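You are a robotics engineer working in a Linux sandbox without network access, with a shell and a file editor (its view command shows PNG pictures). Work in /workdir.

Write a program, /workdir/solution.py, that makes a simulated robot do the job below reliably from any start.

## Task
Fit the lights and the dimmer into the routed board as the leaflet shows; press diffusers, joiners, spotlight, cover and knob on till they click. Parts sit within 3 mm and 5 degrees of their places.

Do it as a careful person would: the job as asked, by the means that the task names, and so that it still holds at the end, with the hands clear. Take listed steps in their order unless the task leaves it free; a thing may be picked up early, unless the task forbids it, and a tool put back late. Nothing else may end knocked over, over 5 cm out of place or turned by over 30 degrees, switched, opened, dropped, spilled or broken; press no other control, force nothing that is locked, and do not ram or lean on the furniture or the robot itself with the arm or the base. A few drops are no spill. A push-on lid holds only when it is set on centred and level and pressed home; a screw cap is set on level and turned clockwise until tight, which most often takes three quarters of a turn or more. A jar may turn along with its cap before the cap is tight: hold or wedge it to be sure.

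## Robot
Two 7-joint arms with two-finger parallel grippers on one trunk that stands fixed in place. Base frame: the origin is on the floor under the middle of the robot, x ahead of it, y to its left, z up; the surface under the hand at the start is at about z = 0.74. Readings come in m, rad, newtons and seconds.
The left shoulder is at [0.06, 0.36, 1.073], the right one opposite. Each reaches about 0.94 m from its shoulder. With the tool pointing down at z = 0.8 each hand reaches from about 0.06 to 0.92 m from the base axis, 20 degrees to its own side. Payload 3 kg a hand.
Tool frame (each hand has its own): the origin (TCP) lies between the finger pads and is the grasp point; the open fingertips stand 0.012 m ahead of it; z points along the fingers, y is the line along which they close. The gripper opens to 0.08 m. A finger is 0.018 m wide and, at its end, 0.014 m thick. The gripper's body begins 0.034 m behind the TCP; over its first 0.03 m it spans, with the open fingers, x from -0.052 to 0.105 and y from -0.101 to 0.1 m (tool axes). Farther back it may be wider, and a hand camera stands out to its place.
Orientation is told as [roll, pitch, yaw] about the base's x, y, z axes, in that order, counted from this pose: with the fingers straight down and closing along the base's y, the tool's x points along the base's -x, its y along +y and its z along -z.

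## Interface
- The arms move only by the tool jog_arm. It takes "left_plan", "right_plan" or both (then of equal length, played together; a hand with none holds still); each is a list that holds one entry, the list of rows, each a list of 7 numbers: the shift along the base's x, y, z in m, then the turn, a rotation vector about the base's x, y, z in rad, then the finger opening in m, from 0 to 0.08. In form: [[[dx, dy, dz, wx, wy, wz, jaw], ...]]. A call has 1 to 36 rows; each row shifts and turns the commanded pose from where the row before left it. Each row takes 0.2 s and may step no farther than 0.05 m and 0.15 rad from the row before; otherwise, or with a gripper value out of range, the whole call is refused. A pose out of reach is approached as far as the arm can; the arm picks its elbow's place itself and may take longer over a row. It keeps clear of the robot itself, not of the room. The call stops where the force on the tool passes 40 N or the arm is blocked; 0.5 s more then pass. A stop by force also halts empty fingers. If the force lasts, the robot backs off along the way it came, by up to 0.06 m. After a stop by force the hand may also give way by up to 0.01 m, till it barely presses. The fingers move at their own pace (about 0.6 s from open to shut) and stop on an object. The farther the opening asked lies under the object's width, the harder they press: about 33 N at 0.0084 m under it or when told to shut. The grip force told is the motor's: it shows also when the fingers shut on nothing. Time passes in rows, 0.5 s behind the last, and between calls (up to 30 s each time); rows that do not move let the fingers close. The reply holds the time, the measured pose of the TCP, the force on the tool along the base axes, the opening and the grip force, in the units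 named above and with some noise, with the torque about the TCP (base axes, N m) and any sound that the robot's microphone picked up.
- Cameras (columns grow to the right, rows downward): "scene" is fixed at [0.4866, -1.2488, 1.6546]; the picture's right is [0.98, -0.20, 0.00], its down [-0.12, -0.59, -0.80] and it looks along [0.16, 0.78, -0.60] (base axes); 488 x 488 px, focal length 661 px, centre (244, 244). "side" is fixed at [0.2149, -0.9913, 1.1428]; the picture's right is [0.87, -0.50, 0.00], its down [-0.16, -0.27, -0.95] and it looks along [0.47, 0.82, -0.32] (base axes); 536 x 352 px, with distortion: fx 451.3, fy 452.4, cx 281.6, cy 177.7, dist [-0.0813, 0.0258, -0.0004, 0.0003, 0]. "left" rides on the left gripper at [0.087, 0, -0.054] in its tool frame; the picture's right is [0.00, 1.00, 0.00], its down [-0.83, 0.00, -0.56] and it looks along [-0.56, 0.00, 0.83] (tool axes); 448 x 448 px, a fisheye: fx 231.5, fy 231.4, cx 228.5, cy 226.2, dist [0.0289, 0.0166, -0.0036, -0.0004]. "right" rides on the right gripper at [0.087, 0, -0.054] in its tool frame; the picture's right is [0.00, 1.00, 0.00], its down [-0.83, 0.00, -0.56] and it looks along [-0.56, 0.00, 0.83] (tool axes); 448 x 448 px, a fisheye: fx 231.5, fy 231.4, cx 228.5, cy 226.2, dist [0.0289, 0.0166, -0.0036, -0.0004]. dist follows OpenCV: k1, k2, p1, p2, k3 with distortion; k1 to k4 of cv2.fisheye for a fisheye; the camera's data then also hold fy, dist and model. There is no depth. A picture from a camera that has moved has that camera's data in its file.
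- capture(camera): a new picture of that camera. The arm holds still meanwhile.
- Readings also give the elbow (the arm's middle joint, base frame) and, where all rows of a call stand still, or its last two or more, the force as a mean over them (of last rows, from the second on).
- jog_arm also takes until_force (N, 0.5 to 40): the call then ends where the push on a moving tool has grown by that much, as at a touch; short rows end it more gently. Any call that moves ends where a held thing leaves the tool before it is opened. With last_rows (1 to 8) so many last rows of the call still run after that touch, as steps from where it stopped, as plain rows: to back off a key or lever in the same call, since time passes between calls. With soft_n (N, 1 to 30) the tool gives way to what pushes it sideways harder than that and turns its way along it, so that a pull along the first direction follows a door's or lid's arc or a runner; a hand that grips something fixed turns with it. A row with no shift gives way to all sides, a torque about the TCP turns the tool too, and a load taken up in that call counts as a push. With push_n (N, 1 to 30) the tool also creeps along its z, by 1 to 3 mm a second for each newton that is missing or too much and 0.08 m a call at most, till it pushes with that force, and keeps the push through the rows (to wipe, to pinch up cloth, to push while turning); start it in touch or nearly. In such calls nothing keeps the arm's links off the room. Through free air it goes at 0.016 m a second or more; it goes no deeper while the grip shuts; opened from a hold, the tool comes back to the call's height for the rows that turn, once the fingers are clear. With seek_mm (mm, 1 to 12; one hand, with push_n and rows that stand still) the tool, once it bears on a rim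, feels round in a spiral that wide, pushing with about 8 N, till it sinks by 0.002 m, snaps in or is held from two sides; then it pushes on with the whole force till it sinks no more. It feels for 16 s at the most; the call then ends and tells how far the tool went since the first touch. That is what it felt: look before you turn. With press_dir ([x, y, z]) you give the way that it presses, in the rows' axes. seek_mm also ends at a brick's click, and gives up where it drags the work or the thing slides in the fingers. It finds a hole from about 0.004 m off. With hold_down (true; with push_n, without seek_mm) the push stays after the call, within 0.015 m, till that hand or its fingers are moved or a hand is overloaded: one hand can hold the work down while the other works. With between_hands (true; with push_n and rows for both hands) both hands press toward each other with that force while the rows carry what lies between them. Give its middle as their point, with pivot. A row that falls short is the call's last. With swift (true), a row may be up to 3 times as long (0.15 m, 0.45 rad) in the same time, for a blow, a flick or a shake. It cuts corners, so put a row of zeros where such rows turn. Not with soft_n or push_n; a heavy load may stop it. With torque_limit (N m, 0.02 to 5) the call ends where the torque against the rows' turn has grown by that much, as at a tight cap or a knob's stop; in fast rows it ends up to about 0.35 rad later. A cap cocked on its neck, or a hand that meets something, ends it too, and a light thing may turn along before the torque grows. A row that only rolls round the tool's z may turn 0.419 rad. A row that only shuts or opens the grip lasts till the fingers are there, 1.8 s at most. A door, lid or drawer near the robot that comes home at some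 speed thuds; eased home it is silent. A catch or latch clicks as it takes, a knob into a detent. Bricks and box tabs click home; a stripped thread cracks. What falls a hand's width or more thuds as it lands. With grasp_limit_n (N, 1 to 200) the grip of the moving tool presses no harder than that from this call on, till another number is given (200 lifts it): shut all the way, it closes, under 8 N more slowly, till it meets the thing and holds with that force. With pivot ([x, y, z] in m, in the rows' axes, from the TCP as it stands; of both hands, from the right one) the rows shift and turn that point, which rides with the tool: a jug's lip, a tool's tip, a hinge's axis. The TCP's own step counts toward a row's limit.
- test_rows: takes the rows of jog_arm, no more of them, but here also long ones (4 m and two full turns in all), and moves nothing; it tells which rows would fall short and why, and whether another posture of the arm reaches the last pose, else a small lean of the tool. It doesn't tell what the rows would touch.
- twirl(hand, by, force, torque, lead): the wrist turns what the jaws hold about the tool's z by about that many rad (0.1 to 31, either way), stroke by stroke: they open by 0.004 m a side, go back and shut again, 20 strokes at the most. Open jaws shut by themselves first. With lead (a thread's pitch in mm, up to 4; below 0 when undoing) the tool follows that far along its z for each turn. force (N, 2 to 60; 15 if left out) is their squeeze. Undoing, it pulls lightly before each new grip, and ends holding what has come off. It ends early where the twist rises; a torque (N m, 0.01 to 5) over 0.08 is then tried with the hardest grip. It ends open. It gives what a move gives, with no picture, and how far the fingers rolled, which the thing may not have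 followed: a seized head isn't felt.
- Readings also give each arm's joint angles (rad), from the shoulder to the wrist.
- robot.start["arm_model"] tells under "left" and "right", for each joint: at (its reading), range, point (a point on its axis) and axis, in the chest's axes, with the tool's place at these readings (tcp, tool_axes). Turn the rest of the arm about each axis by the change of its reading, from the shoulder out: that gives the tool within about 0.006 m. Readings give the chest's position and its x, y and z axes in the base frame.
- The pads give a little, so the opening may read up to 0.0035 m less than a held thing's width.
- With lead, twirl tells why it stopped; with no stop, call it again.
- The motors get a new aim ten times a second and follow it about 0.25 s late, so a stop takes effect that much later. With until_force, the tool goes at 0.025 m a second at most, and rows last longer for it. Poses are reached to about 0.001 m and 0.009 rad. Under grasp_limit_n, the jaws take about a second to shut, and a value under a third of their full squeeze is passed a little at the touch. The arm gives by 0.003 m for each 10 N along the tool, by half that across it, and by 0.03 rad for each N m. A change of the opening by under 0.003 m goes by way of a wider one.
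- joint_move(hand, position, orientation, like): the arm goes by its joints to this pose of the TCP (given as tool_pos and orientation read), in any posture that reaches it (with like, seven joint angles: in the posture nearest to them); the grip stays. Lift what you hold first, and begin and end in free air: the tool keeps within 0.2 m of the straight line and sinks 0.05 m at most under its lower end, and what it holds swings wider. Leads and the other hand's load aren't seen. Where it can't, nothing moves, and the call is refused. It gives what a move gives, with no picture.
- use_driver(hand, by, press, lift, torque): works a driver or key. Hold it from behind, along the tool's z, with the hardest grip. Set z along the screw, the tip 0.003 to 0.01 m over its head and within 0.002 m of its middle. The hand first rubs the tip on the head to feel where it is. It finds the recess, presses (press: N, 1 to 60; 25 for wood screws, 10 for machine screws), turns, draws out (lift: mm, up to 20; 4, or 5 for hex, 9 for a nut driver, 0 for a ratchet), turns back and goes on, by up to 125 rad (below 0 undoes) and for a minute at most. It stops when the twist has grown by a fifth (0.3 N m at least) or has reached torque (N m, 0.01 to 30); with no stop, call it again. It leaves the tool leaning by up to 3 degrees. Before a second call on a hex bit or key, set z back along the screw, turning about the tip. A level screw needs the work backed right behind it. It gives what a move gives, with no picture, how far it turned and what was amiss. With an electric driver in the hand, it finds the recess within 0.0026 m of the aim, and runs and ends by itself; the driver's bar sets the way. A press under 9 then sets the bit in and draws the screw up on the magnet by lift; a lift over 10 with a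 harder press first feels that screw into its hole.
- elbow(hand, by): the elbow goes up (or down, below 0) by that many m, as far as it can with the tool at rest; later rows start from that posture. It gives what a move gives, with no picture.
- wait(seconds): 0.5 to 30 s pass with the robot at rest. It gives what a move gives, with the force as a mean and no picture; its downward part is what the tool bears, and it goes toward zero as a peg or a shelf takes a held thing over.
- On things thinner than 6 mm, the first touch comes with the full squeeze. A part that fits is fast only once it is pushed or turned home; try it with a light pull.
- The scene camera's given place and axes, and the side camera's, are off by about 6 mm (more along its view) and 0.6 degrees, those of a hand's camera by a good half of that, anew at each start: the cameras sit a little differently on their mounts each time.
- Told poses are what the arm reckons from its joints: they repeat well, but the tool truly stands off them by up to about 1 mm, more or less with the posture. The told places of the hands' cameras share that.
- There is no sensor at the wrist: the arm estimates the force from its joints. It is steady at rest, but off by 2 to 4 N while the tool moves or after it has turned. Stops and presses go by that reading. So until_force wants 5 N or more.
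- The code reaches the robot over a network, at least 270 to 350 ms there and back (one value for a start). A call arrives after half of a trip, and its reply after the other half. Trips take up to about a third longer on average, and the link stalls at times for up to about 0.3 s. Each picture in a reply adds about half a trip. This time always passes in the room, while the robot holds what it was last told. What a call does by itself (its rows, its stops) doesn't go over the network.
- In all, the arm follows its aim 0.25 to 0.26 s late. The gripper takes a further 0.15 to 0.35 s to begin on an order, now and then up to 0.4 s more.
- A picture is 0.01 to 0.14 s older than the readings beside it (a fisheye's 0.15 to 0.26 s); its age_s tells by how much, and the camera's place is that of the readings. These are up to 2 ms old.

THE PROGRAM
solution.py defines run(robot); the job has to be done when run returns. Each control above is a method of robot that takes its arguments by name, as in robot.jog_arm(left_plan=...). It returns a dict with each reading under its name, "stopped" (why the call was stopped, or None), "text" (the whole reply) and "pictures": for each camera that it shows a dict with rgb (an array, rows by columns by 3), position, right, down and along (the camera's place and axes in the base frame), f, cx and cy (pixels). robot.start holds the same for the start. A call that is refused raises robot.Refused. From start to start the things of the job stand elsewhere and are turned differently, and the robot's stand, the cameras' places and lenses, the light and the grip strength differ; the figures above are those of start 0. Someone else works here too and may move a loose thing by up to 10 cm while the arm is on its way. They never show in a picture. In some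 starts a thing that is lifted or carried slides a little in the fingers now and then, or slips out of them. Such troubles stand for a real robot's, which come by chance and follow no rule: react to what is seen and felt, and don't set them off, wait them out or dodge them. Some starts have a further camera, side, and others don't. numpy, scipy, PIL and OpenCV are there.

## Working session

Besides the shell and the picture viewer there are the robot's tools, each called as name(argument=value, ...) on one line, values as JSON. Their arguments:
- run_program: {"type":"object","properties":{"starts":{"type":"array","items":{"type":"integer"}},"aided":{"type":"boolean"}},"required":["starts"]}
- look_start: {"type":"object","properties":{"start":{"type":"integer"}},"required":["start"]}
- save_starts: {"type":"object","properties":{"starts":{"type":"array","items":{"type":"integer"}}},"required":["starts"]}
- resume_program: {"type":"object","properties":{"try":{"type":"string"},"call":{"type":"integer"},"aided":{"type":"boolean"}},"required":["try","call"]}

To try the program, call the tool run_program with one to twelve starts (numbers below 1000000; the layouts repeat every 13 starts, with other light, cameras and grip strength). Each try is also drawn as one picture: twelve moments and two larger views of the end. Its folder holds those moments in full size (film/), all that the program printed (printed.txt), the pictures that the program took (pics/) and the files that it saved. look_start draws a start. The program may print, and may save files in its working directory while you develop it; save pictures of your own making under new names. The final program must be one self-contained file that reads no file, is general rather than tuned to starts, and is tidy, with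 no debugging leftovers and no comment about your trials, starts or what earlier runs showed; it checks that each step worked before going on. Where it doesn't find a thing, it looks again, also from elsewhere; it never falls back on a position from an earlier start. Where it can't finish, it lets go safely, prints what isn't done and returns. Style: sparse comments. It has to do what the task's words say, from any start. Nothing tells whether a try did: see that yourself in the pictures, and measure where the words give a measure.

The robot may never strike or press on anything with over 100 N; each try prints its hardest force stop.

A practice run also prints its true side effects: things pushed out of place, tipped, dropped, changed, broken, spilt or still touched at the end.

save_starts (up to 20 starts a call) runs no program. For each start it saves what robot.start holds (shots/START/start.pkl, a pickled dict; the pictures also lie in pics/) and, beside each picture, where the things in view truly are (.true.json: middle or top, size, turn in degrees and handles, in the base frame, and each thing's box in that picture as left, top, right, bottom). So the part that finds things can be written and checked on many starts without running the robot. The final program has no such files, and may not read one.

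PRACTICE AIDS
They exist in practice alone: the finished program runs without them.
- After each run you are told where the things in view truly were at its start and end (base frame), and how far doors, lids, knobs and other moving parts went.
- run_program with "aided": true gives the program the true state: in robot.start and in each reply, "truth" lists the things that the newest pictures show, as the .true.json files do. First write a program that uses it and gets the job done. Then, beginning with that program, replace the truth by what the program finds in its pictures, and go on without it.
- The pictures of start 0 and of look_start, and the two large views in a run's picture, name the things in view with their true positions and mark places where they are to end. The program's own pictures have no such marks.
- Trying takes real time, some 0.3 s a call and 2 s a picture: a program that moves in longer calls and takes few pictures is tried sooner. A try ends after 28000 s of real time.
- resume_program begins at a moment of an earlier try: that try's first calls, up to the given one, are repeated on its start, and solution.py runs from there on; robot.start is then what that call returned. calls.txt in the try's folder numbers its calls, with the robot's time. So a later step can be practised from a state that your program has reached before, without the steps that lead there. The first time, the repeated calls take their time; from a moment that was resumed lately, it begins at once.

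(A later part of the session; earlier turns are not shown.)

```bash
cd /workdir && cat src/b_vision.py src/c_find.py
```

```text
# ---------------------------------------------------------------- pictures

def finger_boxes(gap):
    """Corner points of the pads and finger links in the tool frame."""
    half = gap / 2 / MM
    pad = corners((-9, 9), (half, half + 13.5), (-7, 12))
    link = np.r_[corners((-9, 9), (half + 5, half + 13.5), (-7,)), corners((-11, 11), (half + 6, half + 26), (-34, -22))]
    return [box * [MM, side * MM, MM] for side in (-1, 1) for box in (pad, link)]


def camera_frame(picture):
    axes = np.array([picture["right"], picture["down"], picture["along"]], float).T
    return frame(picture["position"], turn(rotvec(axes)))


class Mount:
    """Where a hand camera sits on its tool: as told, and as calibrated."""

    def __init__(self, told):
        self.told, self.true, self.slack = told, told, 14


class View:
    def __init__(self, picture, mount, tool, gap):
        self.rgb = np.asarray(picture["rgb"], np.float32)[:, :, :3]
        self.light = (self.rgb / 255) ** 2.2
        self.focal = np.array([picture["f"], picture.get("fy", picture["f"])])
        self.centre = np.array([picture["cx"], picture["cy"]]) - 0.5
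        self.dist = np.asarray(picture["dist"], float)
        self.mount, self.tool, self.gap = mount, tool, gap
        self.masks = {}

    @property
    def camera(self):
        return self.tool @ self.mount.true

    def project(self, points):
        camera = self.camera
        q = (points - camera[:3, 3]) @ camera[:3, :3]
        radius = np.hypot(q[..., 0], q[..., 1]) + 1e-12
        angle = np.arctan2(radius, q[..., 2])
        square, k = np.minimum(angle, 1.4) ** 2, self.dist
        bent = angle * (1 + square * (k[0] + square * (k[1] + square * (k[2] + square * k[3]))))
        return q[..., :2] * (bent / radius)[..., None] * self.focal + self.centre

    def sample(self, image, pixels):
        pixels = pixels.astype(np.float32)
        return cv2.remap(image, pixels[..., 0], pixels[..., 1], cv2.INTER_LINEAR)

    def blot(self, mask, points, margin):
        """Blanks the picture of a convex body. Straight edges bend in a fisheye, so long bodies go by slices."""
        first, second = np.triu_indices(len(points), 1) if len(points) <= 12 else ([0], [0])
        share = np.linspace(0, 1, 13)[:, None, None]
        dense = np.r_[points, (points[first] * share + points[second] * (1 - share)).reshape(-1, 3)]
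        along = dense[:, np.ptp(dense, axis=0).argmax()]
        cuts = np.linspace(along.min(), along.max(), 2 + int(np.ptp(along) / 0.06))
        pixels = self.project(dense).clip(-2000, 2000).round().astype(np.int32)
        for low, high in zip(cuts, cuts[1:]):
            outline = cv2.convexHull(pixels[(along > low - 0.012) & (along < high + 0.012)])
            cv2.fillConvexPoly(mask, outline, 0)
            cv2.polylines(mask, [outline], True, 0, 2 * margin + 1)

    @property
    def open(self):
        """Mask of the pixels that the hand itself doesn't cover."""
        slack = self.mount.slack
        if slack not in self.masks:
            mask = self.masks[slack] = np.zeros(self.rgb.shape[:2], np.uint8)
            cv2.circle(mask, tuple(self.centre.astype(int).tolist()), int(self.focal[0] * 1.13), 1, -1)
            mask[:3], mask[:, :3], mask[:, -3:] = 0, 0, 0
            lip = self.project(apply(self.tool, corners((0.017,), np.linspace(-0.11, 0.11, 15), (-0.032,))))
            below = np.r_[lip, [[2000, lip[-1, 1]], [2000, 2000], [-2000, 2000], [-2000, lip[0, 1]]]]
            cv2.fillPoly(mask, [(below - [0, slack]).astype(np.int32)], 0)
            for box in finger_boxes(self.gap):
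                self.blot(mask, apply(self.tool, box), slack)
        return self.masks[slack]

    def clear(self, bodies=()):
        mask = self.open.copy()
        for points in bodies:
            self.blot(mask, points, 3)
        return mask


# ---------------------------------------------------------------- fitting a shape to its edges

STEP = 0.5


@dataclass
class Fit:
    pose: np.ndarray
    support: float = 0.0
    seen: float = 0.0
    error: np.ndarray = field(default_factory=lambda: np.full(6, np.inf))


def edge_profiles(view, mask, shape, pose, axes, reach):
    """For each edge sample in sight: the contrast along its normal, its Jacobian and its weight."""
    rows = shape.edges(apply(inv(pose), view.camera[:3, 3]))
    points = apply(pose, rows[:, :3])
    pixels = view.project(points)
    keep = view.sample(mask, pixels[None])[0] > 0
    total = rows[:, 12].sum()
    rows, points, pixels = rows[keep], points[keep], pixels[keep]
    offsets = np.arange(-reach - 1, reach + 1.01, STEP)
    if not len(rows):
        return np.zeros((0, len(offsets) - 4)), np.zeros((0, 6)), np.zeros(0), total
    slopes = np.stack([view.project(points + 1e-5 * axis) - pixels for axis in axes[:3, :3].T], 1) / 1e-5
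    to_axes = pose[:3, :3].T @ axes[:3, :3]
    tangent = unit(np.einsum("ni,nij->nj", rows[:, 3:6] @ to_axes, slopes))
    normal = tangent[:, ::-1] * [-1, 1]
    normal *= np.where(np.einsum("ni,nij,nj->n", rows[:, 6:9] @ to_axes, slopes, normal) < 0, -1, 1)[:, None]
    line = pixels[:, None] + offsets[:, None] * normal[:, None]
    colour = sum(view.sample(view.light, line + side * tangent[:, None]) for side in (-1, 0, 1)) / 3
    colour *= 116 / (colour.mean((1, 2), keepdims=True) + 0.004) ** 0.55
    fall = (colour[:, :-4] + colour[:, 1:-3] - colour[:, 3:-1] - colour[:, 4:]) / 3
    tint = rows[:, None, 9:12]
    contrast = np.where(tint.any(2), (fall * tint).sum(2).clip(0), norm(fall, axis=2))
    contrast *= view.sample(mask, line[:, 2:-2]) > 0
    push = np.einsum("nij,nj->ni", slopes, normal)
    return contrast, np.c_[push, np.cross(apply(inv(axes), points), push)], rows[:, 12], total


def best_offset(contrast, jacobian, weight, state, spread):
    """Random search for the small motion that puts most samples on strong edges."""
    strength = cv2.GaussianBlur(np.pad(contrast / (contrast + 18), ((0, 0), (1, 1))), (5, 1), 1.2)
    middle, rows = strength.shape[1] // 2, np.arange(len(weight))
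    trials = np.r_[np.zeros((1, 6)), RANDOM.normal(size=(1200, 6)) * spread]
    for shrink in (0.35, 0.12, 0.05, 0):
        columns = (trials @ jacobian.T / STEP + middle).round().astype(int).clip(0, 2 * middle)
        score = strength[rows, columns] @ weight / weight.sum() - 0.002 * (((state + trials) / spread) ** 2).sum(1)
        best = trials[np.argsort(-score)[:16]]
        trials = np.r_[best, np.repeat(best, 25, 0) + RANDOM.normal(size=(400, 6)) * spread * shrink]
    return best[0]


def nearest_peaks(contrast, within):
    offsets = (np.arange(contrast.shape[1]) - contrast.shape[1] // 2) * STEP
    peaks = np.zeros_like(contrast)
    inner = contrast[:, 1:-1]
    peaks[:, 1:-1] = inner * ((inner >= contrast[:, :-2]) & (inner > contrast[:, 2:]))
    column = (peaks * np.exp(-0.5 * (offsets / within) ** 2)).argmax(1).clip(1, len(offsets) - 2)
    rows = np.arange(len(column))
    before, top, after = (contrast[rows, column + k] for k in (-1, 0, 1))
    fine = ((before - after) / np.minimum(before - 2 * top + after, -1e-6) / 2).clip(-1, 1)
    return offsets[column] + fine * STEP, peaks[rows, column]


def fit_shape(shape, pose, views, spread, bodies=(), axes=None, search=(12, 6)):
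    """Moves the pose until the shape's edges lie on the pictures'. spread: prior per axis, in mm and degrees."""
    spread = np.multiply(spread, [MM] * 3 + [DEG] * 3)
    axes = frame(apply(pose, shape.middle), (pose if axes is None else axes)[:3, :3])
    local, state = inv(axes) @ pose, np.zeros(6)
    masks = [view.clear(bodies) for view in views]
    for stage, reach in enumerate([*search, 3, 3, 3]):
        moved = axes @ frame(state[:3], turn(state[3:]))
        parts = [edge_profiles(v, m, shape, moved @ local, moved, reach) for v, m in zip(views, masks)]
        contrast, jacobian, weight = (np.concatenate([p[k] for p in parts]) for k in range(3))
        if len(weight) < 10:
            return Fit(pose)
        if stage < len(search):
            state = state + best_offset(contrast, jacobian, weight, state, spread)
            continue
        offset, peak = nearest_peaks(contrast, 1.5)
        trust, change = weight * peak ** 2 / (peak ** 2 + 6 ** 2), np.zeros(6)
        for width in (1.2, 0.8, 0.5, 0.5):
            robust = trust / (1 + ((offset - jacobian @ change) / width) ** 2)
            information = (jacobian.T * robust) @ jacobian + np.diag(spread ** -2.0)
            change = np.linalg.solve(information, jacobian.T @ (robust * offset) - state / spread ** 2)
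        state = state + change
    agree = trust * np.exp(-0.5 * ((offset - jacobian @ change) / 0.8) ** 2)
    return Fit(axes @ frame(state[:3], turn(state[3:])) @ local, agree.sum() / weight.sum(),
               max(p[2].sum() / p[3] for p in parts), np.sqrt(np.diag(inv(information))) / ([MM] * 3 + [DEG] * 3))


def calibrate(mount, views, board):
    """Finds the camera's true place on the tool, and the board, from views of the board."""
    marks = corners((-0.12, 0.12), (-0.07, 0.07), (BOARD.height,))
    for spread, search in (((7, 7, 5, 0.6, 0.6, 1.5), (20, 8)), ((1.5, 1.5, 1.5, 0.5, 0.5, 0.5), (4,))):
        fits = [(v, fit_shape(BOARD, board, [v], spread, search=search)) for v in views]
        sights = [(v.tool, apply(inv(v.camera) @ f.pose, marks)) for v, f in fits if f.support > 0.5 and f.seen > 0.3]
        if len(sights) < 3:
            return None

        def unpack(x):
            return (mount.told @ frame(x[:3] * MM, turn(x[3:6] * DEG)),
                    flat(board[0, 3] + x[6] * MM, board[1, 3] + x[7] * MM, TABLE + x[8] * MM, yaw_of(board) + x[9] * DEG))

        def residuals(x):
            camera, pose = unpack(x)
            misses = [(apply(tool @ camera, seen) - apply(pose, marks)).ravel() / (0.6 * MM) for tool, seen in sights]
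            return np.concatenate(misses + [x[:3] / 5, x[3:6] / 0.5, [x[8] / 0.3]])

        mount.true, board = unpack(least_squares(residuals, np.zeros(10), loss="soft_l1").x)
        mount.slack = 3
    return board


# ---------------------------------------------------------------- finding things on the table

class Grid:
    """A top-down raster: rows run along x, columns along y."""

    def __init__(self, low, high, cell):
        self.low, self.cell = np.array(low, float), cell
        self.size = tuple(np.ceil((np.array(high) - low) / cell).astype(int))

    def points(self):
        return np.stack(np.indices(self.size), -1) * self.cell + self.low

    def index(self, points):
        index = ((points[..., :2] - self.low) / self.cell).round().astype(int)
        return index[..., 0].clip(0, self.size[0] - 1), index[..., 1].clip(0, self.size[1] - 1)

    def footprint(self, points, margin=0.0):
        mask = np.zeros(self.size, np.uint8)
        outline = cv2.convexHull(((points[:, 1::-1] - self.low[::-1]) / self.cell * 16).round().astype(np.int32))
        cv2.fillConvexPoly(mask, outline, 1, shift=4)
        if margin:
            cv2.polylines(mask, [outline], True, 1, max(1, round(2 * margin / self.cell)), shift=4)
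        return mask > 0


def ramp(value, start, end):
    return np.clip((value - start) / (end - start), 0, 1)


def pocket_outline(size, at):
    return Prism(size, 23, 24).hull + [at[0] * MM, at[1] * MM, 0]


def from_above(view, points, bodies=()):
    """The picture resampled at the given points, and how well each of them is seen."""
    pixels = view.project(points)
    ray = view.camera[:3, 3] - points
    distance = norm(ray, axis=-1)
    quality = (ray[..., 2].clip(0) / distance) ** 3 / np.maximum(distance, 0.2) ** 2 * 0.04
    smooth = cv2.GaussianBlur(view.rgb, (0, 0), 0.7)
    return view.sample(smooth, pixels) + 4, quality * (view.sample(view.clear(bodies), pixels) > 0)


def table_colour(colour, weight):
    """The commonest near-neutral colour."""
    samples = np.log(colour[weight > 0.05][::7])
    if len(samples) < 50:
        return np.full(3, 140.0)
    hue = samples - samples.mean(1, keepdims=True)
    for width, centre in ((0.16, np.zeros(3)), (0.08, None), (0.05, None)):
        centre = np.median(hue[near], 0) if centre is None else centre
        near = norm(hue - centre, axis=1) < max(width, np.percentile(norm(hue - centre, axis=1), 5))
    return np.exp(np.median(samples[near], 0))


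def colour_maps(views, grid, board=None, bodies=()):
    """How white, black, green, gold, red, wooden and bare each cell looks, merged over the views."""
    on_board = pockets = np.zeros(grid.size, bool)
    if board is not None:
        on_board = grid.footprint(apply(board, BOARD.hull))
        pockets = np.any([grid.footprint(apply(board, pocket_outline(*p)), 0.003) for p in POCKETS], 0)
    height = TABLE + np.where(on_board, 0.036, 0.017 if board is not None else BOARD.height)
    points, total, maps = np.dstack([grid.points(), height]), 1e-9, {}
    for view in views:
        colour, weight = from_above(view, points, bodies)
        colour = np.log(colour / table_colour(colour, weight * ~on_board))
        ground = np.zeros_like(colour)
        for region in (on_board, ~on_board):
            known = region & ~pockets & (weight > 0)
            if known.sum() > 50:
                filled = np.where(known[..., None], colour, np.median(colour[known], 0))
                coded = (filled * 60 + 160).clip(0, 255).astype(np.uint8)
                ground[region] = (cv2.medianBlur(coded, int(0.055 / grid.cell) * 2 + 1)[region] - 160.0) / 60
        (r, g, b), lift = colour.transpose(2, 0, 1), colour - ground
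        neutral = ramp(np.ptp(colour, axis=2), 0.42, 0.25)
        scores = {
            "white": neutral * ramp(np.where(on_board, lift[..., 2] * 1.2, lift[..., 0]), 0.08, 0.26),
            "black": ramp(np.ptp(colour, axis=2), 0.6, 0.35) * ramp(lift.mean(2), -0.22, -0.5) * ~pockets,
            "green": ramp(g - np.maximum(r, b), 0.08, 0.22),
            "gold": ramp(g - b - 0.25 * on_board, 0.12, 0.35) * ramp(r - g, 0.5, 0.35) * ramp(r - g, -0.05, 0.05),
            "red": ramp(r - np.maximum(g, b), 0.55, 0.8),
            "wood": ramp(g - b, 0.08, 0.18) * ramp(r - g, 0.24, 0.16) * ramp(r, -0.1, 0.1),
            "bare": ramp(np.ptp(colour, axis=2), 0.16, 0.09) * ramp(abs(lift.mean(2) + 0.1), 0.42, 0.26),
        }
        total = total + weight
        for name, score in scores.items():
            maps[name] = maps.get(name, 0) + score * weight
    maps = {name: (score / (total + 0.004)).astype(np.float32) for name, score in maps.items()}
    return maps | {"seen": total, "open": np.ones(grid.size, np.float32)}


def stencil(shape, yaw, cell):
    """Matched filter: the footprint counts for, a band round it against."""
    half = int(np.hypot(shape.length, shape.width) / 2 / cell) + 7
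    x, y = np.abs(((np.stack(np.indices((2 * half + 1,) * 2), -1) - half) * cell @ flat(0, 0, 0, yaw)[:2, :2])
                  .transpose(2, 0, 1))
    if shape.round:
        past = [np.hypot(x, y) - shape.width / 2]
        outside = past[0]
    else:
        past = [x - shape.length / 2, y - shape.width / 2]
        outside = np.maximum(*past)
    inside = ramp(outside, cell / 2, -cell / 2)
    bands = [(outside < 0.01) & (own > 0.003) & (other < 0 if own is not other else True)
             for own, other in zip(past, past[::-1])]
    return (inside / inside.sum() - sum(band / band.sum() for band in bands) * 0.7).astype(np.float32)


def board_stencil(yaw, cell):
    grid = Grid((-0.22, -0.22), (0.22 + cell / 2,) * 2, cell)
    pose = flat(0, 0, 0, yaw)
    holes = np.any([grid.footprint(apply(pose, pocket_outline(*p))) for p in POCKETS], 0)
    wood = grid.footprint(apply(pose, BOARD.hull))
    band = grid.footprint(apply(pose, BOARD.hull), 0.015) & ~wood
    wood &= ~holes
    return (wood / wood.sum() - 0.6 * holes / holes.sum() - 0.4 * band / band.sum()).astype(np.float32)


def matches(score, grid, stencils, count, least):
    """The best places and headings for a set of (yaw, stencil) in a score map."""
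    best, heading = np.full(grid.size, -1, np.float32), np.zeros(grid.size)
    for yaw, kernel in stencils:
        response = cv2.filter2D(score, -1, kernel, borderType=cv2.BORDER_CONSTANT)
        heading[response > best] = yaw
        best = np.maximum(best, response)
    found = []
    while len(found) < count and best.max() > least:
        row, column = np.unravel_index(best.argmax(), grid.size)
        found.append((best[row, column], *(grid.low + np.array([row, column]) * grid.cell), heading[row, column]))
        cv2.circle(best, (int(column), int(row)), int(0.02 / grid.cell), -1, -1)
    return found


def find_board(views):
    grid = Grid((0.4, -0.6), (1.2, 0.6), 0.005)
    stencils = [(yaw, board_stencil(yaw, grid.cell)) for yaw in np.arange(0, 360, 4) * DEG]
    for _, x, y, yaw in matches(colour_maps(views, grid)["wood"], grid, stencils, 1, 0.3):
        fits = [fit_shape(BOARD, flat(x, y, TABLE, yaw), [v], (7, 7, 4, 0.5, 0.5, 2), search=(20, 10)) for v in views]
        fit = max(fits, key=lambda f: f.support * f.seen)
        if fit.support > 0.5:
            return flat(*fit.pose[:2, 3], TABLE, yaw_of(fit.pose))
    return None


def find_leaflet(maps, grid, board):
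    """The foot of the leaflet, which stands behind the board; its x axis points to the back."""
    paper = np.clip(maps["white"] + maps["wood"], 0, 1) * ~grid.footprint(apply(board, BOARD.hull), 0.004)
    offsets = (np.stack(np.indices((241, 241)), -1) - 120) * grid.cell
    stencils = []
    for yaw in np.arange(-40, 41, 2) * DEG:
        back, side = (offsets @ flat(0, 0, 0, yaw)[:2, :2]).transpose(2, 0, 1)
        sheet, front = (abs(side) < 0.21) & (abs(back - 0.01) < 0.01), (abs(side) < 0.21) & (abs(back + 0.01) < 0.01)
        stencils.append((yaw, (sheet / sheet.sum() - front / front.sum()).astype(np.float32)))
    for _, x, y, yaw in matches(paper.astype(np.float32), grid, stencils, 8, 0.35):
        if x > board[0, 3] + 0.08:
            return flat(x - 0.008, y, TABLE, yaw)
    return None


@dataclass(eq=False)
class Part:
    """seat: place on the board. depth: how far it sinks into what guides it. tip: height of the fingertips on it.
    let_go: height over its seat at which it is released. base: the part that it goes on."""
    name: str
    shape: Shape
    colours: tuple
    seat: np.ndarray
    depth: float
    tip: float
    let_go: float = 0.0
    base: object = None
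    pose: object = None
    last: object = None
    seated: bool = False

    @property
    def clicks(self):
        return not self.let_go

    @property
    def hull(self):
        return apply(self.pose, self.shape.hull)

    @property
    def centre(self):
        return apply(self.pose, self.shape.middle)

    def forget(self):
        self.last, self.pose = self.centre, None


def make_parts():
    """All parts in the leaflet's order."""
    def seat(place, z):
        return flat(place[0] * MM, place[1] * MM, z * MM, place[2] * DEG)

    bars = [Part(f"{size} light bar", light_bar(length), ("white",), seat(CHANNELS[size], 14), 0.01, 0.0065, 0.005)
            for size, length in LENGTHS.items()]
    diffusers = [Part(f"{size} diffuser", diffuser(length), ("white",), seat(CHANNELS[size], 24), 0.006, 0.007, base=bar)
                 for (size, length), bar in zip(LENGTHS.items(), bars)]
    joiners = [Part("joiner", JOINER, ("black", "gold"), seat(place, 14), 0.01, 0.0115) for place in JOINER_PLACES]
    spotlight = Part("spotlight", SPOTLIGHT, ("white",), seat(SPOT_PLACE, 14), 0.01, 0.0115)
    module = Part("dimmer module", MODULE, ("green",), seat(DIMMER_PLACE, 14), 0.01, 0.008, 0.0035)
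    cover = Part("dimmer cover", COVER, ("black",), seat(DIMMER_PLACE, 24), 0.01, 0.003, base=module)
    knob = Part("dimmer knob", KNOB, ("gold",), seat(DIMMER_PLACE, 40), 0.012, 0.003, base=module)
    return bars + diffusers + joiners + [spotlight, module, cover, knob]


def best_views(views, hull, count):
    def merit(view):
        ray = view.camera[:3, 3] - hull.mean(0)
        inside = view.sample(view.open, view.project(hull)[None]).mean()
        return inside ** 3 * unit(ray)[2] ** 2 / max(norm(ray), 0.15) ** 2

    ranked = sorted(((merit(v), k) for k, v in enumerate(views)), reverse=True)
    return [views[k] for score, k in ranked[:count] if score > 0.25 * ranked[0][0]]


def led_contrast(shape, pose, views, bodies=()):
    """How much yellower a strip is at the places of a light bar's LEDs than between them."""
    x = led_places(shape.length / MM)
    points = apply(pose, np.stack([np.c_[x + shift, 0 * x, 0 * x + 12] for shift in (0, -6.25, 6.25)]) * MM)
    best = 0.0
    for view in views:
        pixels = view.project(points)
        colour, seen = np.log(view.sample(view.rgb, pixels) + 10), view.sample(view.clear(bodies), pixels).all(0)
        yellow = colour[..., 0] - colour[..., 2]
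        if seen.sum() >= 2:
            best = max(best, np.median((yellow[0] - yellow[1:].max(0))[seen]))
    return best


def likeness(part, pose, views, bodies=()):
    """Tells light bars from diffusers, which have the same outline."""
    if part.shape.period != np.pi:
        return 1.0
    lit = ramp(led_contrast(part.shape, pose, views, bodies), 0.01, 0.05)
    return 1 - 0.7 * (lit if part.clicks else 1 - lit)


def rest_height(board, point):
    """Height of what lies under a point: the board or the table."""
    inside = (abs(apply(inv(board), point)[:2]) < [BOARD.length / 2, BOARD.width / 2]).all()
    return TABLE + BOARD.height * inside


def upright(pose):
    return tilt_of(pose) < 1.5 * DEG


def standing(shape, doubt):
    """Prior spread for a part at rest, with its place known to about doubt mm."""
    return doubt, doubt, 0.4, 0.1, 0.1, 0.06 * doubt / shape.length


def sightings(part, views, maps, grid, board, bodies=()):
    """Places where the part seems to stand upright, as (quality, pose)."""
    shape, found = part.shape, []
    yaws = np.arange(0, shape.period, 0.007 / shape.length) if shape.period else [0.0]
    score = np.clip(sum(maps[name] for name in part.colours), 0, 1) * maps["open"]
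    for match, x, y, yaw in matches(score, grid, [(a, stencil(shape, a, grid.cell)) for a in yaws], 6, 0.1):
        pose = flat(x, y, rest_height(board, (x, y, 0)), yaw)
        near = best_views(views, apply(pose, shape.hull), 2)
        fit = fit_shape(shape, pose, near, standing(shape, 3), bodies) if near else Fit(pose)
        if fit.seen > 0.4:
            found.append((fit.support * min(1, 0.4 + match) * likeness(part, fit.pose, near, bodies), fit.pose))
    return found


def disc(radius, grid):
    return cv2.getStructuringElement(cv2.MORPH_ELLIPSE, (2 * round(radius / grid.cell) + 1,) * 2)


def table_top(maps, grid, board):
    """The cells that belong to the table, with what lies on it."""
    known = (maps["bare"] > 0.5) | grid.footprint(apply(board, BOARD.hull), 0.01)
    known = cv2.morphologyEx(known.astype(np.uint8), cv2.MORPH_OPEN, disc(0.008, grid))
    known = cv2.morphologyEx(known, cv2.MORPH_CLOSE, disc(0.06, grid))
    labels = cv2.connectedComponents(cv2.morphologyEx(known, cv2.MORPH_OPEN, disc(0.03, grid)))[1]
    return labels == labels[grid.index(board[:3, 3])]


def find_parts(parts, views, maps, grid, board, bodies=()):
    """Gives a pose to each of the parts that is seen; large ones first, so that they explain their cells."""
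    for part in sorted(parts, key=lambda p: (-p.shape.length, p.clicks)):
        quality, pose = max(sightings(part, views, maps, grid, board, bodies), key=lambda s: s[0], default=(0, None))
        print(part.name, round(quality, 2), end="; ")  # DEV
        if quality > 0.36:
            part.pose = pose
            maps["open"][grid.footprint(part.hull, 0.004)] = 0
```

```bash
cd /workdir && cat src/d_plan.py
```

```text
# ---------------------------------------------------------------- the arm and hand among the things

def box_points(x, y, z, pitch):
    """Points on the two faces of a box (mm, tool frame) that face down when the hand leans."""
    x, y, z = (np.linspace(low, high, int((high - low) / pitch) + 2) for low, high in (x, y, z))
    return np.r_[corners(x, y, z[-1:]), corners(x[:1], y, z)] * MM


BODY_BOXES = np.array([((-19, 19), (-102, 102), (-45, -34)), ((-27, 27), (-104, 104), (-100, -45)),
                       ((-53, -25), (-19, 19), (-93, -47)), ((25, 110), (-16, 16), (-90, -42)),
                       ((-48, 48), (-85, 85), (-130, -100))])
FINGER_BOXES = np.array([((-9, 9), (0, 13.5), (-7, 12)), ((-10, 10), (6, 19), (-22, -12)),
                         ((-11, 11), (6, 26), (-34, -22))])
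BODY = np.vstack([box_points(*box, 10) for box in BODY_BOXES])
FINGER = np.vstack([box_points(*box, pitch) for box, pitch in zip(FINGER_BOXES, (4, 7, 7))])
MAX_STRETCH, TWIST_MIDDLE, TWIST_SPAN = 0.712, -0.785, 2.74
LEANS = np.array([0, 10, 20, 30, 40]) * DEG
ROOMS = np.array([0, 2, 3.5, 5.5, 8]) * MM


def finger_points(gap):
    one = FINGER + [0, gap / 2, 0]
    return np.r_[one, one * [1, -1, 1]]


def hand_boxes(gap):
    fingers = FINGER_BOXES * MM + [[0], [gap / 2], [0]]
    boxes = np.r_[BODY_BOXES * MM, fingers, fingers * [[1], [-1], [1]]]
    return boxes.mean(2), np.ptp(boxes, axis=2) / 2


def hands_apart(gap, others, other_gap):
    """Clearance between a hand and another one, at each of the given poses in its frame (by separating axes)."""
    (middles, halves), (other_middles, other_halves) = hand_boxes(gap), hand_boxes(other_gap)
    theirs = others[:, :3, :3].swapaxes(1, 2)
    own = np.broadcast_to(np.eye(3), theirs.shape)
    crossed = np.cross(own[:, :, None], theirs[:, None]).reshape(-1, 9, 3)
    axes = unit(np.concatenate([own, theirs, crossed], 1)).swapaxes(1, 2)
    placed = other_middles @ theirs + others[:, None, :3, 3]
    apart = abs((placed @ axes)[:, None] - (middles @ axes)[:, :, None])
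    apart -= (halves @ abs(axes))[:, :, None] + (other_halves @ abs(theirs @ axes))[:, None]
    return apart.max(3).min((1, 2))


def tool_at(position, heading, lean):
    """Tool poses. heading: the side that the camera is on; lean: how far the fingers swing toward that side."""
    heading, lean = np.broadcast_arrays(heading, lean, np.asarray(position)[..., 0])[:2]
    c, s, up, out = np.cos(heading), np.sin(heading), np.cos(lean), np.sin(lean)
    tools = np.tile(np.eye(4), heading.shape + (1, 1))
    for column, axis in enumerate(([c * up, s * up, out], [s, -c, 0 * c], [c * out, s * out, -up])):
        tools[..., :3, column] = np.stack(axis, -1)
    tools[..., :3, 3] = position
    return tools


def heading_of(tool):
    return np.arctan2(tool[0, 1], -tool[1, 1])


def tip_drop(lean):
    """How far the lowest corner of a fingertip lies under the TCP."""
    return 0.012 * np.cos(lean) + 0.009 * abs(np.sin(lean))


def fingertips_on(point, heading, lean):
    """Tool poses whose fingertips bear on the point."""
    tools = tool_at(point, heading, lean)
    edge = np.multiply.outer(np.where(np.asarray(lean) > 0.03, -0.009, 0), [1, 0, 0]) + [0, 0, 0.012]
    tools[..., :3, 3] -= np.einsum("...ij,...j->...i", tools[..., :3, :3], edge)
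    return tools


class Reach:
    """What a tool pose asks of one arm; side is 1 for the left arm and -1 for the right."""

    def __init__(self, shoulder, side):
        self.shoulder, self.side = np.array(shoulder), side

    def posture(self, tools):
        """The distance from shoulder to wrist, and the angles of the last two joints."""
        x, y, z = np.einsum("...i,...ij->j...", tools[..., :3, 3] - self.shoulder, tools[..., :3, :3])
        along, across = z - 0.207, np.hypot(x, y) - 0.088
        stretch = np.hypot(along, across)
        forearm = np.arccos(np.clip((0.0476 + stretch ** 2) / (0.7856 * stretch), -1, 1)) + 0.211
        twist = wrap(self.side * np.arctan2(-y, -x) - TWIST_MIDDLE) + TWIST_MIDDLE
        return stretch, np.arctan2(across, along) - forearm, twist

    def strain(self, tools):
        """0 for easy poses, 1 at the limit of what is planned with, more beyond it."""
        stretch, bend, twist = self.posture(tools)
        return np.maximum.reduce([(stretch - MAX_STRETCH) / 0.04 + 1, (0.25 - bend) / 0.55,
                                  (abs(twist - TWIST_MIDDLE) - TWIST_SPAN) / 0.3 + 1, 0 * bend])


MAP = Grid((0.3, -0.9), (1.2, 0.8), MM)


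def paint(image, points, value):
    outline = cv2.convexHull(((points[:, 1::-1] - MAP.low[::-1]) / MAP.cell * 16).round().astype(np.int32))
    cv2.fillConvexPoly(image, outline, float(value), shift=4)


class Terrain:
    """Height map of everything on the table; the hand's body keeps a wider berth than its fingers."""

    def __init__(self, height, table):
        self.height, self.table = height, table
        self.wide = cv2.dilate(height, np.ones((13, 13), np.uint8)) + 0.004

    def sink(self, tools, points, wide=False):
        """How far the tools would have to rise for the points to clear it."""
        world = points @ tools[..., :3, :3].swapaxes(-1, -2) + tools[..., None, :3, 3]
        return ((self.wide if wide else self.height)[MAP.index(world)] - world[..., 2]).max(-1)

    def room(self, tools, width):
        """How far each finger can open from a part of that width; below 0 if the hand doesn't fit at all."""
        room, fits = np.full(len(tools), -1.0), np.flatnonzero(self.sink(tools, BODY, True) < 0)
        for extra in ROOMS:
            fits = fits[self.sink(tools[fits], finger_points(width + 2 * extra)) < -0.0005]
            room[fits] = extra
        return room


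class Grips:
    """All ways to hold a part at one pose: cost by arm, by hold (lean and offset) and by heading."""

    def __init__(self, part, pose, reaches, terrain=None, least_room=0.0):
        shape = part.shape
        shares = (0, -0.1, 0.1) if shape.period < np.pi else (0, -0.1, 0.1, -0.22, 0.22)
        lean, share = corners(LEANS, shares).T[:, :, None]
        heading = yaw_of(pose) + np.arange(0, 2 * np.pi - 0.01, shape.period or 15 * DEG)
        offset = share * (shape.length if shape.period else 0.03)
        position = np.stack(np.broadcast_arrays(offset * np.cos(heading), offset * np.sin(heading),
                                                part.tip + tip_drop(lean)), -1)
        self.pose, self.tools = pose, tool_at(pose[:3, 3] + position, heading, lean)
        strain = np.array([reach.strain(self.tools) for reach in reaches])
        self.twist = np.array([reach.posture(self.tools)[2] for reach in reaches])
        self.cost = np.where(strain > 1, np.inf, strain ** 2) + ((lean / DEG - 15) / 40) ** 2 + abs(share) * 2
        self.cost += 0 if upright(pose) else np.inf
        self.room = np.full(self.tools.shape[:2], ROOMS[-1])
        if terrain:
            useful = np.isfinite(self.cost).any(0)
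            self.room[useful] = terrain.room(self.tools[useful], shape.width)
            self.cost += np.where(self.room < least_room, np.inf, (1 - self.room / ROOMS[-1]) ** 2 * 1.5)


@dataclass
class Move:
    """One arm takes a part from one tool pose to another: kind is "fit", "set down", "stand up" or "drag"."""
    cost: float
    kind: str = ""
    part: object = None
    arm: int = 0
    start: object = None
    end: object = None
    width: float = 0.0
    end_gap: float = 0.0


NO_MOVE = Move(np.inf)


def cheapest(moves):
    return min(moves, key=lambda move: move.cost, default=NO_MOVE)


def link(kind, part, first, second):
    """The best carry between two sets of grips."""
    cost = first.cost[..., None] + second.cost[..., None, :] + 0.2 * abs(first.twist[..., None] - second.twist[..., None, :])
    arm, hold, i, j = best = np.unravel_index(cost.argmin(), cost.shape)
    return Move(cost[best] + 2, kind, part, arm, first.tools[hold, i], second.tools[hold, j],
                part.shape.width, part.shape.width + 2 * second.room[hold, j])


def closing_lines(shape, pose):
    """The directions along which the fingers can close on a part, however it lies."""
    x, y, z = pose[:3, :3].T
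    if shape.round:
        level = unit(np.cross(UP, z) + 1e-6 * x)
        return [line for line in turn(np.outer(np.arange(12) * 15 * DEG, z)) @ level if abs(line[2]) < 0.25]
    lines = [line for line in ([y, z] if shape.slim else [y]) if abs(line[2]) < 0.45]
    if shape.slim and not lines:
        lines = [unit(np.cross(UP, x))]
    return lines + [x] * int(shape.length < 0.07 and abs(x[2]) < 0.45)


def grip_offsets(shape):
    return np.linspace(-1, 1, 5) * min(0.045, shape.length / 2 - 0.01) if shape.slim else np.zeros(1)


def free_grips(part, reaches, terrain, with_part):
    """The ways to pick up a part that needn't stand upright, as moves without an end."""
    shape, pose = part.shape, part.pose
    depths = [(-6, 0), (-3, 0.1)] + [(0, 0.8), (3, 2)] * int(not shape.round or abs(pose[2, 2]) > 0.7)
    for line, sign in itertools.product(closing_lines(shape, pose), (1, -1)):
        heading, slope = np.arctan2(sign * line[0], -sign * line[1]), np.arcsin(sign * line[2])
        roll = turn(flat(0, 0, 0, heading)[:3, 0] * -np.clip(slope, -15 * DEG, 15 * DEG))
        width = np.ptp(apply(pose, shape.body.hull) @ line)
        offsets = grip_offsets(shape) if width < shape.length / 2 else [0]
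        for lean, offset in corners(np.array([-20, -10, 0, 15, 30, 40]) * DEG, offsets):
            middle = apply(pose, shape.middle + [offset, 0, 0]) + UP * tip_drop(lean)
            tools = np.array([frame(middle + UP * z * MM, roll @ tool_at(middle, heading, lean)[:3, :3]) for z, _ in depths])
            room = np.where(with_part.sink(tools, BODY, True) < 0, terrain.room(tools, width), -1)
            costs = [cost + (1 - r / ROOMS[-1]) ** 2 * 1.5 + (r < ROOMS[2]) * 3 if r >= ROOMS[1] else np.inf
                     for r, (_, cost) in zip(room, depths)]
            tool, cost = tools[np.argmin(costs)], min(costs) + 3 * abs(slope) + 10 * abs(offset) + 0.5 * abs(lean)
            for arm, reach in enumerate(reaches):
                if np.isfinite(cost) and reach.strain(tool) <= 1:
                    yield Move(2 + cost + reach.strain(tool) ** 2, "stand up", part, arm, tool, width=width)


def between_pads(shape, hold):
    """A pose in the tool frame, centred between the pads and turned flush with them."""
    line, middle = hold[1, :3], apply(hold, shape.middle)
    faces = np.r_[np.eye(3), -np.eye(3), [unit(line * [1, 1, 0]) * shape.round]]
    face = faces[np.argmax(faces @ line)]
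    rotation = hold[:3, :3] @ turn(swing(face, line) * (face @ line > np.cos(20 * DEG)))
    return frame(middle * [1, 0, 1] - rotation @ shape.middle, rotation)


def aligned(shape, hold, tool, place):
    """The tool pose, turned as little as possible, that puts the held part at the place."""
    change = yaw_of(tool @ hold) - yaw_of(place)
    change -= wrap(change, shape.period) if shape.period else 0
    return place @ flat(0, 0, 0, change) @ inv(hold)


def resting(shape, pose):
    """The pose with that turn in which the part touches level ground at the origin."""
    pose = frame(rotation=pose[:3, :3])
    return shifted(pose, -np.r_[apply(pose, shape.middle)[:2], apply(pose, shape.hull)[:, 2].min()])


def stance(shape, tool, hold, gap):
    """The most upright pose in which the hand can put the held part on a table, if it would then stand up."""
    pose = tool @ hold
    righted = turn(swing(pose[:3, 2], UP)) @ pose[:3, :3]
    axis = righted.T @ unit(swing(UP, pose[:3, 2]))
    for tilt in np.arange(0, 0.72 * shape.tipping, 3 * DEG):
        rest = resting(shape, frame(rotation=turn(axis * tilt)))
        hand = rest @ inv(hold)
        if (hand[2, 2] < -np.cos(42 * DEG) and apply(hand, BODY)[:, 2].min() > 0.0055
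                and apply(hand, finger_points(gap + 0.007))[:, 2].min() > 0.001):
            return rest
    return None


def best_take(part, hold, gap):
    """The cost and the pose, in the part's frame, of the other hand's best upright grip on a held part."""
    shape = part.shape
    heading, lean, offset = corners(np.arange(0, 2 * np.pi - 0.01, shape.period or 15 * DEG), LEANS, grip_offsets(shape)).T
    takes = tool_at(np.c_[offset, 0 * offset, max(part.tip, 0.006) + tip_drop(lean)], heading, lean)
    ways = [frame(UP * first) @ hold @ takes @ frame(-UP * second)
            for first, second in ((0, 0), (0.02, 0), (0.045, 0), (0, 0.02), (0, 0.045))]
    apart = np.min([hands_apart(gap + 0.008, way, shape.width + 0.008) for way in ways], 0)
    cost = np.where(apart < 0.004, np.inf, 3 * ramp(apart, 0.015, 0.004) + 0.5 * lean + 5 * abs(offset)) + ways[0][:, 2, 2] + 1
    return cost.min(), takes[cost.argmin()]


def waiting_pose(tool):
    """Where a hand stands, fingers down, before it turns toward the other one."""
    return frame(backed(tool, 0.16)[:3, 3], turn(swing(tool[:3, 2], -UP)) @ tool[:3, :3])


def meeting(reaches, between):
    """Poses of the left and the right tool for a hand-over; between: the right one in the left one's frame."""
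    def cost(tools):
        return sum(reach.strain(tool) ** 2 + 2 * reach.strain(waiting_pose(tool)) ** 2 + 3 * tool[2, 2] - tool[0, 2]
                   for reach, tool in zip(reaches, tools))

    facing = turn(swing(unit(UP - between[:3, 2] + 1e-4), [0, -1, 0]))
    lefts = [frame((0.66, 0, TABLE + 0.21), turn([0, roll, 0]) @ facing) for roll in np.arange(24) * 15 * DEG]
    return min(((left, left @ between) for left in lefts), key=cost)


def route(reach, start, twist, goal, terrain, gap, load=None):
    """Waypoints up, across and down; they swing toward the shoulder where reach or tall things ask for it."""
    def bearing(tool):
        return np.arctan2(*(tool[:3, 3] - reach.shoulder)[1::-1])

    expected = bearing(goal) - bearing(start) + reach.side * (reach.posture(goal)[2] - twist)
    spin = expected + wrap(heading_of(goal) - heading_of(start) - expected)
    tilt = rotvec(turn(-spin * UP) @ goal[:3, :3] @ start[:3, :3].T)
    shift = goal[:3, 3] - start[:3, 3]
    shares = np.linspace(0, 1, int(max(norm(shift) / 0.012, abs(spin) / 0.07, norm(tilt) / 0.04)) + 2)
    line = np.array([frame(start[:3, 3] + t * shift, turn(t * spin * UP) @ turn(t * tilt) @ start[:3, :3]) for t in shares])
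    pulls = np.arange(-4, 25) * 0.01
    tools = np.repeat(line[:, None], len(pulls), 1)
    tools[..., :2, 3] += unit(reach.shoulder[:2] - line[:, None, :2, 3]) * pulls[:, None]
    low = finger_points(gap)[::3] if load is None else np.r_[finger_points(gap)[::3], load]
    lowest = (tools[..., 2, :3] @ low.T).min(-1) + tools[..., 2, 3]
    rise = np.maximum.reduce([terrain.sink(tools, BODY, True) + 0.003, terrain.sink(tools, low, True) + 0.004,
                              TABLE + 0.043 - lowest])
    needed = tools[..., 2, 3] + rise
    tools[..., 2, 3] += rise.clip(0)
    strain = reach.strain(tools)
    cost = 0.3 * strain ** 2 + 30 * (strain - 0.9).clip(0) + 30 * (lowest + rise - TABLE - 0.06).clip(0) * (rise > 0) + abs(pulls)
    if load is not None:
        cost += 0.5 * ~terrain.table[MAP.index(tools[..., :3, 3] - [0.04, 0, 0])]
    jump = abs(pulls[:, None] - pulls) / 0.01
    jump = np.where(jump < 2.5, 0.03 * jump ** 2, np.inf)
    total, back = np.where(pulls == 0, 0, np.inf), []
    for row in cost[1:]:
        back.append((total + jump).argmin(1))
        total = (total + jump).min(1) + row
    picks = [4]
    for previous in back[::-1]:
        picks.insert(0, previous[picks[0]])
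    steps = np.arange(len(shares))
    path, needed = tools[steps, picks], needed[steps, picks]
    ridge = np.minimum(np.maximum.accumulate(needed), np.maximum.accumulate(needed[::-1])[::-1])
    path[:, 2, 3] = np.maximum(line[:, 2, 3], maximum_filter1d(ridge, 9))
    return [path[0], *path[:-1:2], path[-1], path[-1], goal]


# ---------------------------------------------------------------- the state of the table, and what to do next

RIMS = [(flat(0, -0.0815, 0), 0.057), (flat(0, 0.0949, 0, np.pi), 0.0302),
        (flat(0.1524, 0, 0, np.pi / 2), 0.0352), (flat(-0.1524, 0.012, 0, -np.pi / 2), 0.0352)]


class Scene:
    def __init__(self, reaches):
        self.reaches, self.parts, self.board = reaches, make_parts(), None
        self.fixed = np.full(MAP.size, TABLE, np.float32)
        self.table = np.ones(MAP.size, bool)

    def add_leaflet(self, foot):
        back, side = ((MAP.points() - foot[:2, 3]) @ foot[:2, :2]).transpose(2, 0, 1)
        sheet = (abs(side) < 0.215) & (back > -0.004)
        self.fixed[sheet] = TABLE + np.minimum(0.004 + (back[sheet] + 0.004) * 2.2, 0.28)

    def known(self, without=()):
        return [part for part in self.parts if part.pose is not None and part not in without]

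    def bodies(self, without=()):
        return [apply(part.pose, solid.hull) for part in self.known(without) for solid in part.shape.solids]

    def rides(self, part):
        return part.seated or rest_height(self.board, part.centre) > TABLE

    def move_board(self, board):
        for part in self.known():
            if self.rides(part):
                part.pose = board @ inv(self.board) @ part.pose
        self.board = board

    def terrain(self, without=(), added=()):
        height = self.fixed.copy()
        if self.board is not None:
            paint(height, apply(self.board, BOARD.hull), TABLE + BOARD.height)
            for pocket in POCKETS:
                paint(height, apply(self.board, pocket_outline(*pocket)), TABLE + 0.014)
        for points in sorted([*self.bodies(without), *added], key=lambda points: points[:, 2].max()):
            paint(height, points, points[:, 2].max())
        return Terrain(height, self.table)

    def grips(self, part, pose, terrain):
        return Grips(part, pose, self.reaches, terrain, ROOMS[2])

    def seat_grips(self, part, terrain, board=None):
        seat = (self.board if board is None else board) @ part.seat
        return Grips(part, shifted(seat, UP * part.let_go), self.reaches, terrain, ROOMS[1])

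    def elbow_room(self, terrain, keep_out=()):
        """Distance to the nearest step, edge or thing, wherever a part could be set down."""
        height = terrain.height
        even = cv2.morphologyEx(height, cv2.MORPH_GRADIENT, np.ones((3, 3), np.uint8)) < 1e-4
        free = even & ((abs(height - TABLE) < 1e-4) & self.table | (abs(height - TABLE - BOARD.height) < 1e-4))
        free = free.astype(np.uint8)
        for points in keep_out:
            paint(free, points, 0)
        return cv2.distanceTransform(free, cv2.DIST_L2, 3) * MAP.cell

    def spots(self, shape, near, terrain, keep_out=()):
        """Free places for a part, as (cost, pose): the best of each patch of the table."""
        space = self.elbow_room(terrain, keep_out)
        outline = np.r_[loop(shape.body.size, 0)[:, :3], [[0, 0, 0]]]
        centres = corners(np.arange(0.57, 0.86, 0.008), self.board[1, 3] + np.arange(-0.45, 0.46, 0.008), (0,))
        patches = {}
        for yaw in yaw_of(self.board) + (np.arange(0, shape.period - 0.01, 30 * DEG) if shape.period else np.zeros(1)):
            clearance = space[MAP.index(centres[:, None] + apply(flat(0, 0, 0, yaw), outline))].min(1)
            for centre, clear in zip(centres[clearance > 0.009], clearance[clearance > 0.009]):
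                height = rest_height(self.board, centre)
                cost = 2 * ramp(clear, 0.035, 0.009) ** 2 + 0.8 * (height > TABLE) + norm(centre[:2] - near[:2])
                key = (*(centre[:2] // 0.05), yaw)
                if cost < patches.get(key, (np.inf,))[0]:
                    patches[key] = cost, flat(*centre[:2], height, yaw)
        return list(patches.values())

    def set_down(self, part, terrain, here, onward, keep_out=()):
        """The best move to a free place; onward prices the rest of the way from the grips there."""
        def by_way_of(cost, pose, terrain):
            there = self.grips(part, pose, terrain)
            move = link("set down", part, here, there)
            move.cost += cost + onward(there)
            return move

        if not np.isfinite(here.cost).any():
            return NO_MOVE
        spots = self.spots(part.shape, part.centre, terrain, keep_out)
        hopes = sorted((by_way_of(*spot, None).cost, k, spot) for k, spot in enumerate(spots))
        best = NO_MOVE
        for hope, _, spot in hopes[:60]:
            if hope < best.cost:
                best = cheapest([best, by_way_of(*spot, terrain)])
        return best

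    def resting_place(self, part, reach, rest, hold, gap, near):
        """Where to put down a held part that is to rest that way: its pose there, and how far the fingers may open."""
        terrain, shape = self.terrain([part]), part.shape
        turns = [flat(0, 0, 0, yaw) @ rest for yaw in np.arange(0, 2 * np.pi - 0.01, shape.period or 30 * DEG)]
        costs, poses = zip(*((cost, spot @ turned) for cost, spot in self.spots(shape, near, terrain) for turned in turns))
        tools = np.array(poses) @ inv(hold)
        strain = reach.strain(tools)
        cost = np.array(costs) + 2 * strain ** 2 + 20 * (strain > 1) + 10 * (0.64 - tools[:, 0, 3]).clip(0)
        best = np.argsort(cost)[:400]
        room = terrain.room(tools[best], gap)
        pick = np.argmin(cost[best] + (1 - room / ROOMS[-1]) ** 2 * 3 + 10 * (room < 0))
        return poses[best[pick]], gap + 2 * max(room[pick] - 0.001, 0.002)

    def stand_up(self, part, terrain, without=()):
        """The best grip from which one hand, or the two together, can put the part down upright."""
        best = NO_MOVE
        for move in sorted(free_grips(part, self.reaches, terrain, self.terrain(without)), key=lambda move: move.cost):
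            hold = inv(move.start) @ part.pose
            rest = stance(part.shape, move.start, hold, move.width) if move.cost < best.cost else None
            if rest is not None:
                move.cost += 2 * tilt_of(rest) / part.shape.tipping
            elif move.cost + 3 < best.cost:
                move.cost += 3 + best_take(part, hold, move.width)[0]
            else:
                continue
            best = cheapest([best, move])
        return best

    def drag(self, part, terrain, onward):
        """Pulls a part that can't be gripped to where it can, with both fingertips or one of them on its top."""
        shape, best = part.shape, NO_MOVE
        outline = apply(part.pose, loop(np.add(shape.body.size, 6), 0)[:, :3])
        blocked = terrain.height > part.pose[2, 3] + 0.002
        for (arm, reach), finger in itertools.product(enumerate(self.reaches), (0, -1, 1)):
            bearing, gap = np.arctan2(*(part.centre - reach.shoulder)[1::-1]), 0.078 * abs(finger)
            heading, lean = corners(bearing + np.arange(-45, 46, 15) * DEG, np.array([20, 30, 40]) * DEG).T
            tools = fingertips_on(apply(part.pose, UP * shape.height), heading, lean)
            tools[:, :3, 3] += tools[:, :3, 1] * finger * (gap / 2 + 0.007)
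            tools[:, :3, 3] -= np.cross(UP, tools[:, :3, 1]) * 0.012 * (shape.period == np.pi / 2)
            for direction in bearing + np.arange(75, 290, 15) * DEG:
                strain = np.zeros(len(tools))
                for length in np.arange(0, 0.2, 0.015):
                    shift = length * np.array([np.cos(direction), np.sin(direction), 0])
                    moved, pose = tools + frame(shift) - np.eye(4), shifted(part.pose, shift)
                    strain = np.maximum(strain, reach.strain(moved))
                    free = np.flatnonzero(strain < 1.1)
                    strain[free] += 9 * (np.maximum(terrain.sink(moved[free], BODY, True),
                                                    terrain.sink(moved[free], finger_points(gap)[::2], True)) > 0)
                    if strain.min() > 1.1 or length and (blocked[MAP.index(outline + shift)].any()
                                                         or not self.table[MAP.index(pose[:3, 3])]):
                        break
                    cost, k = 3 + abs(finger) + strain.min() + 5 * length, strain.argmin()
                    if length and cost + onward(self.grips(part, pose, None)) < best.cost:
                        cost += onward(self.grips(part, pose, terrain))
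                        best = cheapest([best, Move(cost, "drag", part, arm, tools[k], moved[k], part.shape.width, gap)])
        return best

    def toward_seat(self, part, without=()):
        """The first move on the best way to the part's seat."""
        terrain = self.terrain([part, *without])
        here, seat = self.grips(part, part.pose, terrain), self.seat_grips(part, terrain)
        if not np.isfinite(seat.cost).any():
            return NO_MOVE

        def direct(grips):
            return link("fit", part, grips, seat).cost

        best = link("fit", part, here, seat)
        if best.cost > 5.5:
            best = cheapest([best, self.set_down(part, terrain, here, direct)])
        if not np.isfinite(best.cost):
            best = self.stand_up(part, terrain, without)
        if not np.isfinite(best.cost):
            best = self.drag(part, terrain, lambda grips: min(direct(grips), 7 + 2 * grips.cost.min()))
        return best

    def out_of_the_way(self, part, keep_out, board=None):
        terrain = self.terrain([part])
        here, seat = self.grips(part, part.pose, terrain), self.seat_grips(part, None, board)

        def onward(grips):
            return min(link("fit", part, grips, seat).cost, 7 + grips.cost.min())

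        best = self.set_down(part, terrain, here, onward, keep_out)
        return best if np.isfinite(best.cost) else self.drag(part, terrain, onward)

    def next_move(self, part):
        """A move for the part itself or, failing that, for a loose part that is in its way."""
        twins = [other for other in self.known() if other.shape is part.shape and not other.seated]
        moves = {}
        for twin in twins:
            part.pose, twin.pose = twin.pose, part.pose
            moves[twin] = self.toward_seat(part)
            part.pose, twin.pose = twin.pose, part.pose
        twin = min(twins, key=lambda other: moves[other].cost)
        part.pose, twin.pose, move = twin.pose, part.pose, moves[twin]
        if np.isfinite(move.cost):
            return move
        sites = [part.hull, apply(self.board @ part.seat, part.shape.hull)]
        loose = sorted((other for other in self.known([part]) if not other.seated),
                       key=lambda other: min(distance(other.hull, site) for site in sites))
        for blockers in [[other] for other in loose[:4]] + [loose[:count] for count in (2, 3, 4)]:
            freed = self.toward_seat(part, blockers)
            if np.isfinite(freed.cost):
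                way = np.r_[part.hull, part.hull + (freed.end - freed.start)[:3, 3] * (freed.kind == "drag")]
                keep_out = [grown(way, 0.02), grown(sites[1], 0.02)] + [other.hull for other in blockers]
                move = cheapest(self.out_of_the_way(other, keep_out) for other in blockers)
                if np.isfinite(move.cost):
                    break
        return move

    def work_place(self):
        """Where to pull the board so that all its places are within easy reach."""
        board, costs = self.board, {}
        edge = MAP.low[0] + MAP.cell * self.table[:, MAP.index(board[:3, 3])[1]].argmax()
        margin = apply(board, BOARD.hull)[:, 0].min() - edge
        for pull in [0.0, *np.arange(0.025, min(margin + 0.068, 0.135), 0.015)]:
            goal = shifted(board, [-pull, 0, 0])
            costs[pull] = 10 * pull + 2 * (pull > 0) + 40 * max(0, pull - margin - 0.015) + 2.5 * len(self.in_the_way(goal))
            self.board, done = goal, []
            for part in self.parts:
                cost = self.seat_grips(part, self.terrain(self.parts, done)).cost.min((1, 2))
                nearer = int(part.shape.period != np.pi if part.pose is None else part.pose[1, 3] < 0)
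                costs[pull] += min(2 * cost[nearer], 2 * cost.min() + 3, 50)
                done += [apply(goal @ part.seat, solid.hull) for solid in part.shape.solids]
            self.board = board
        return shifted(board, [-min(costs, key=costs.get), 0, 0])

    def swept(self, goal):
        return np.r_[apply(self.board, BOARD.hull), apply(goal, BOARD.hull)]

    def in_the_way(self, goal):
        if norm(goal - self.board) < 1e-6:
            return []
        return [part for part in self.known() if not self.rides(part) and distance(part.hull, self.swept(goal)) < 0.005]
```

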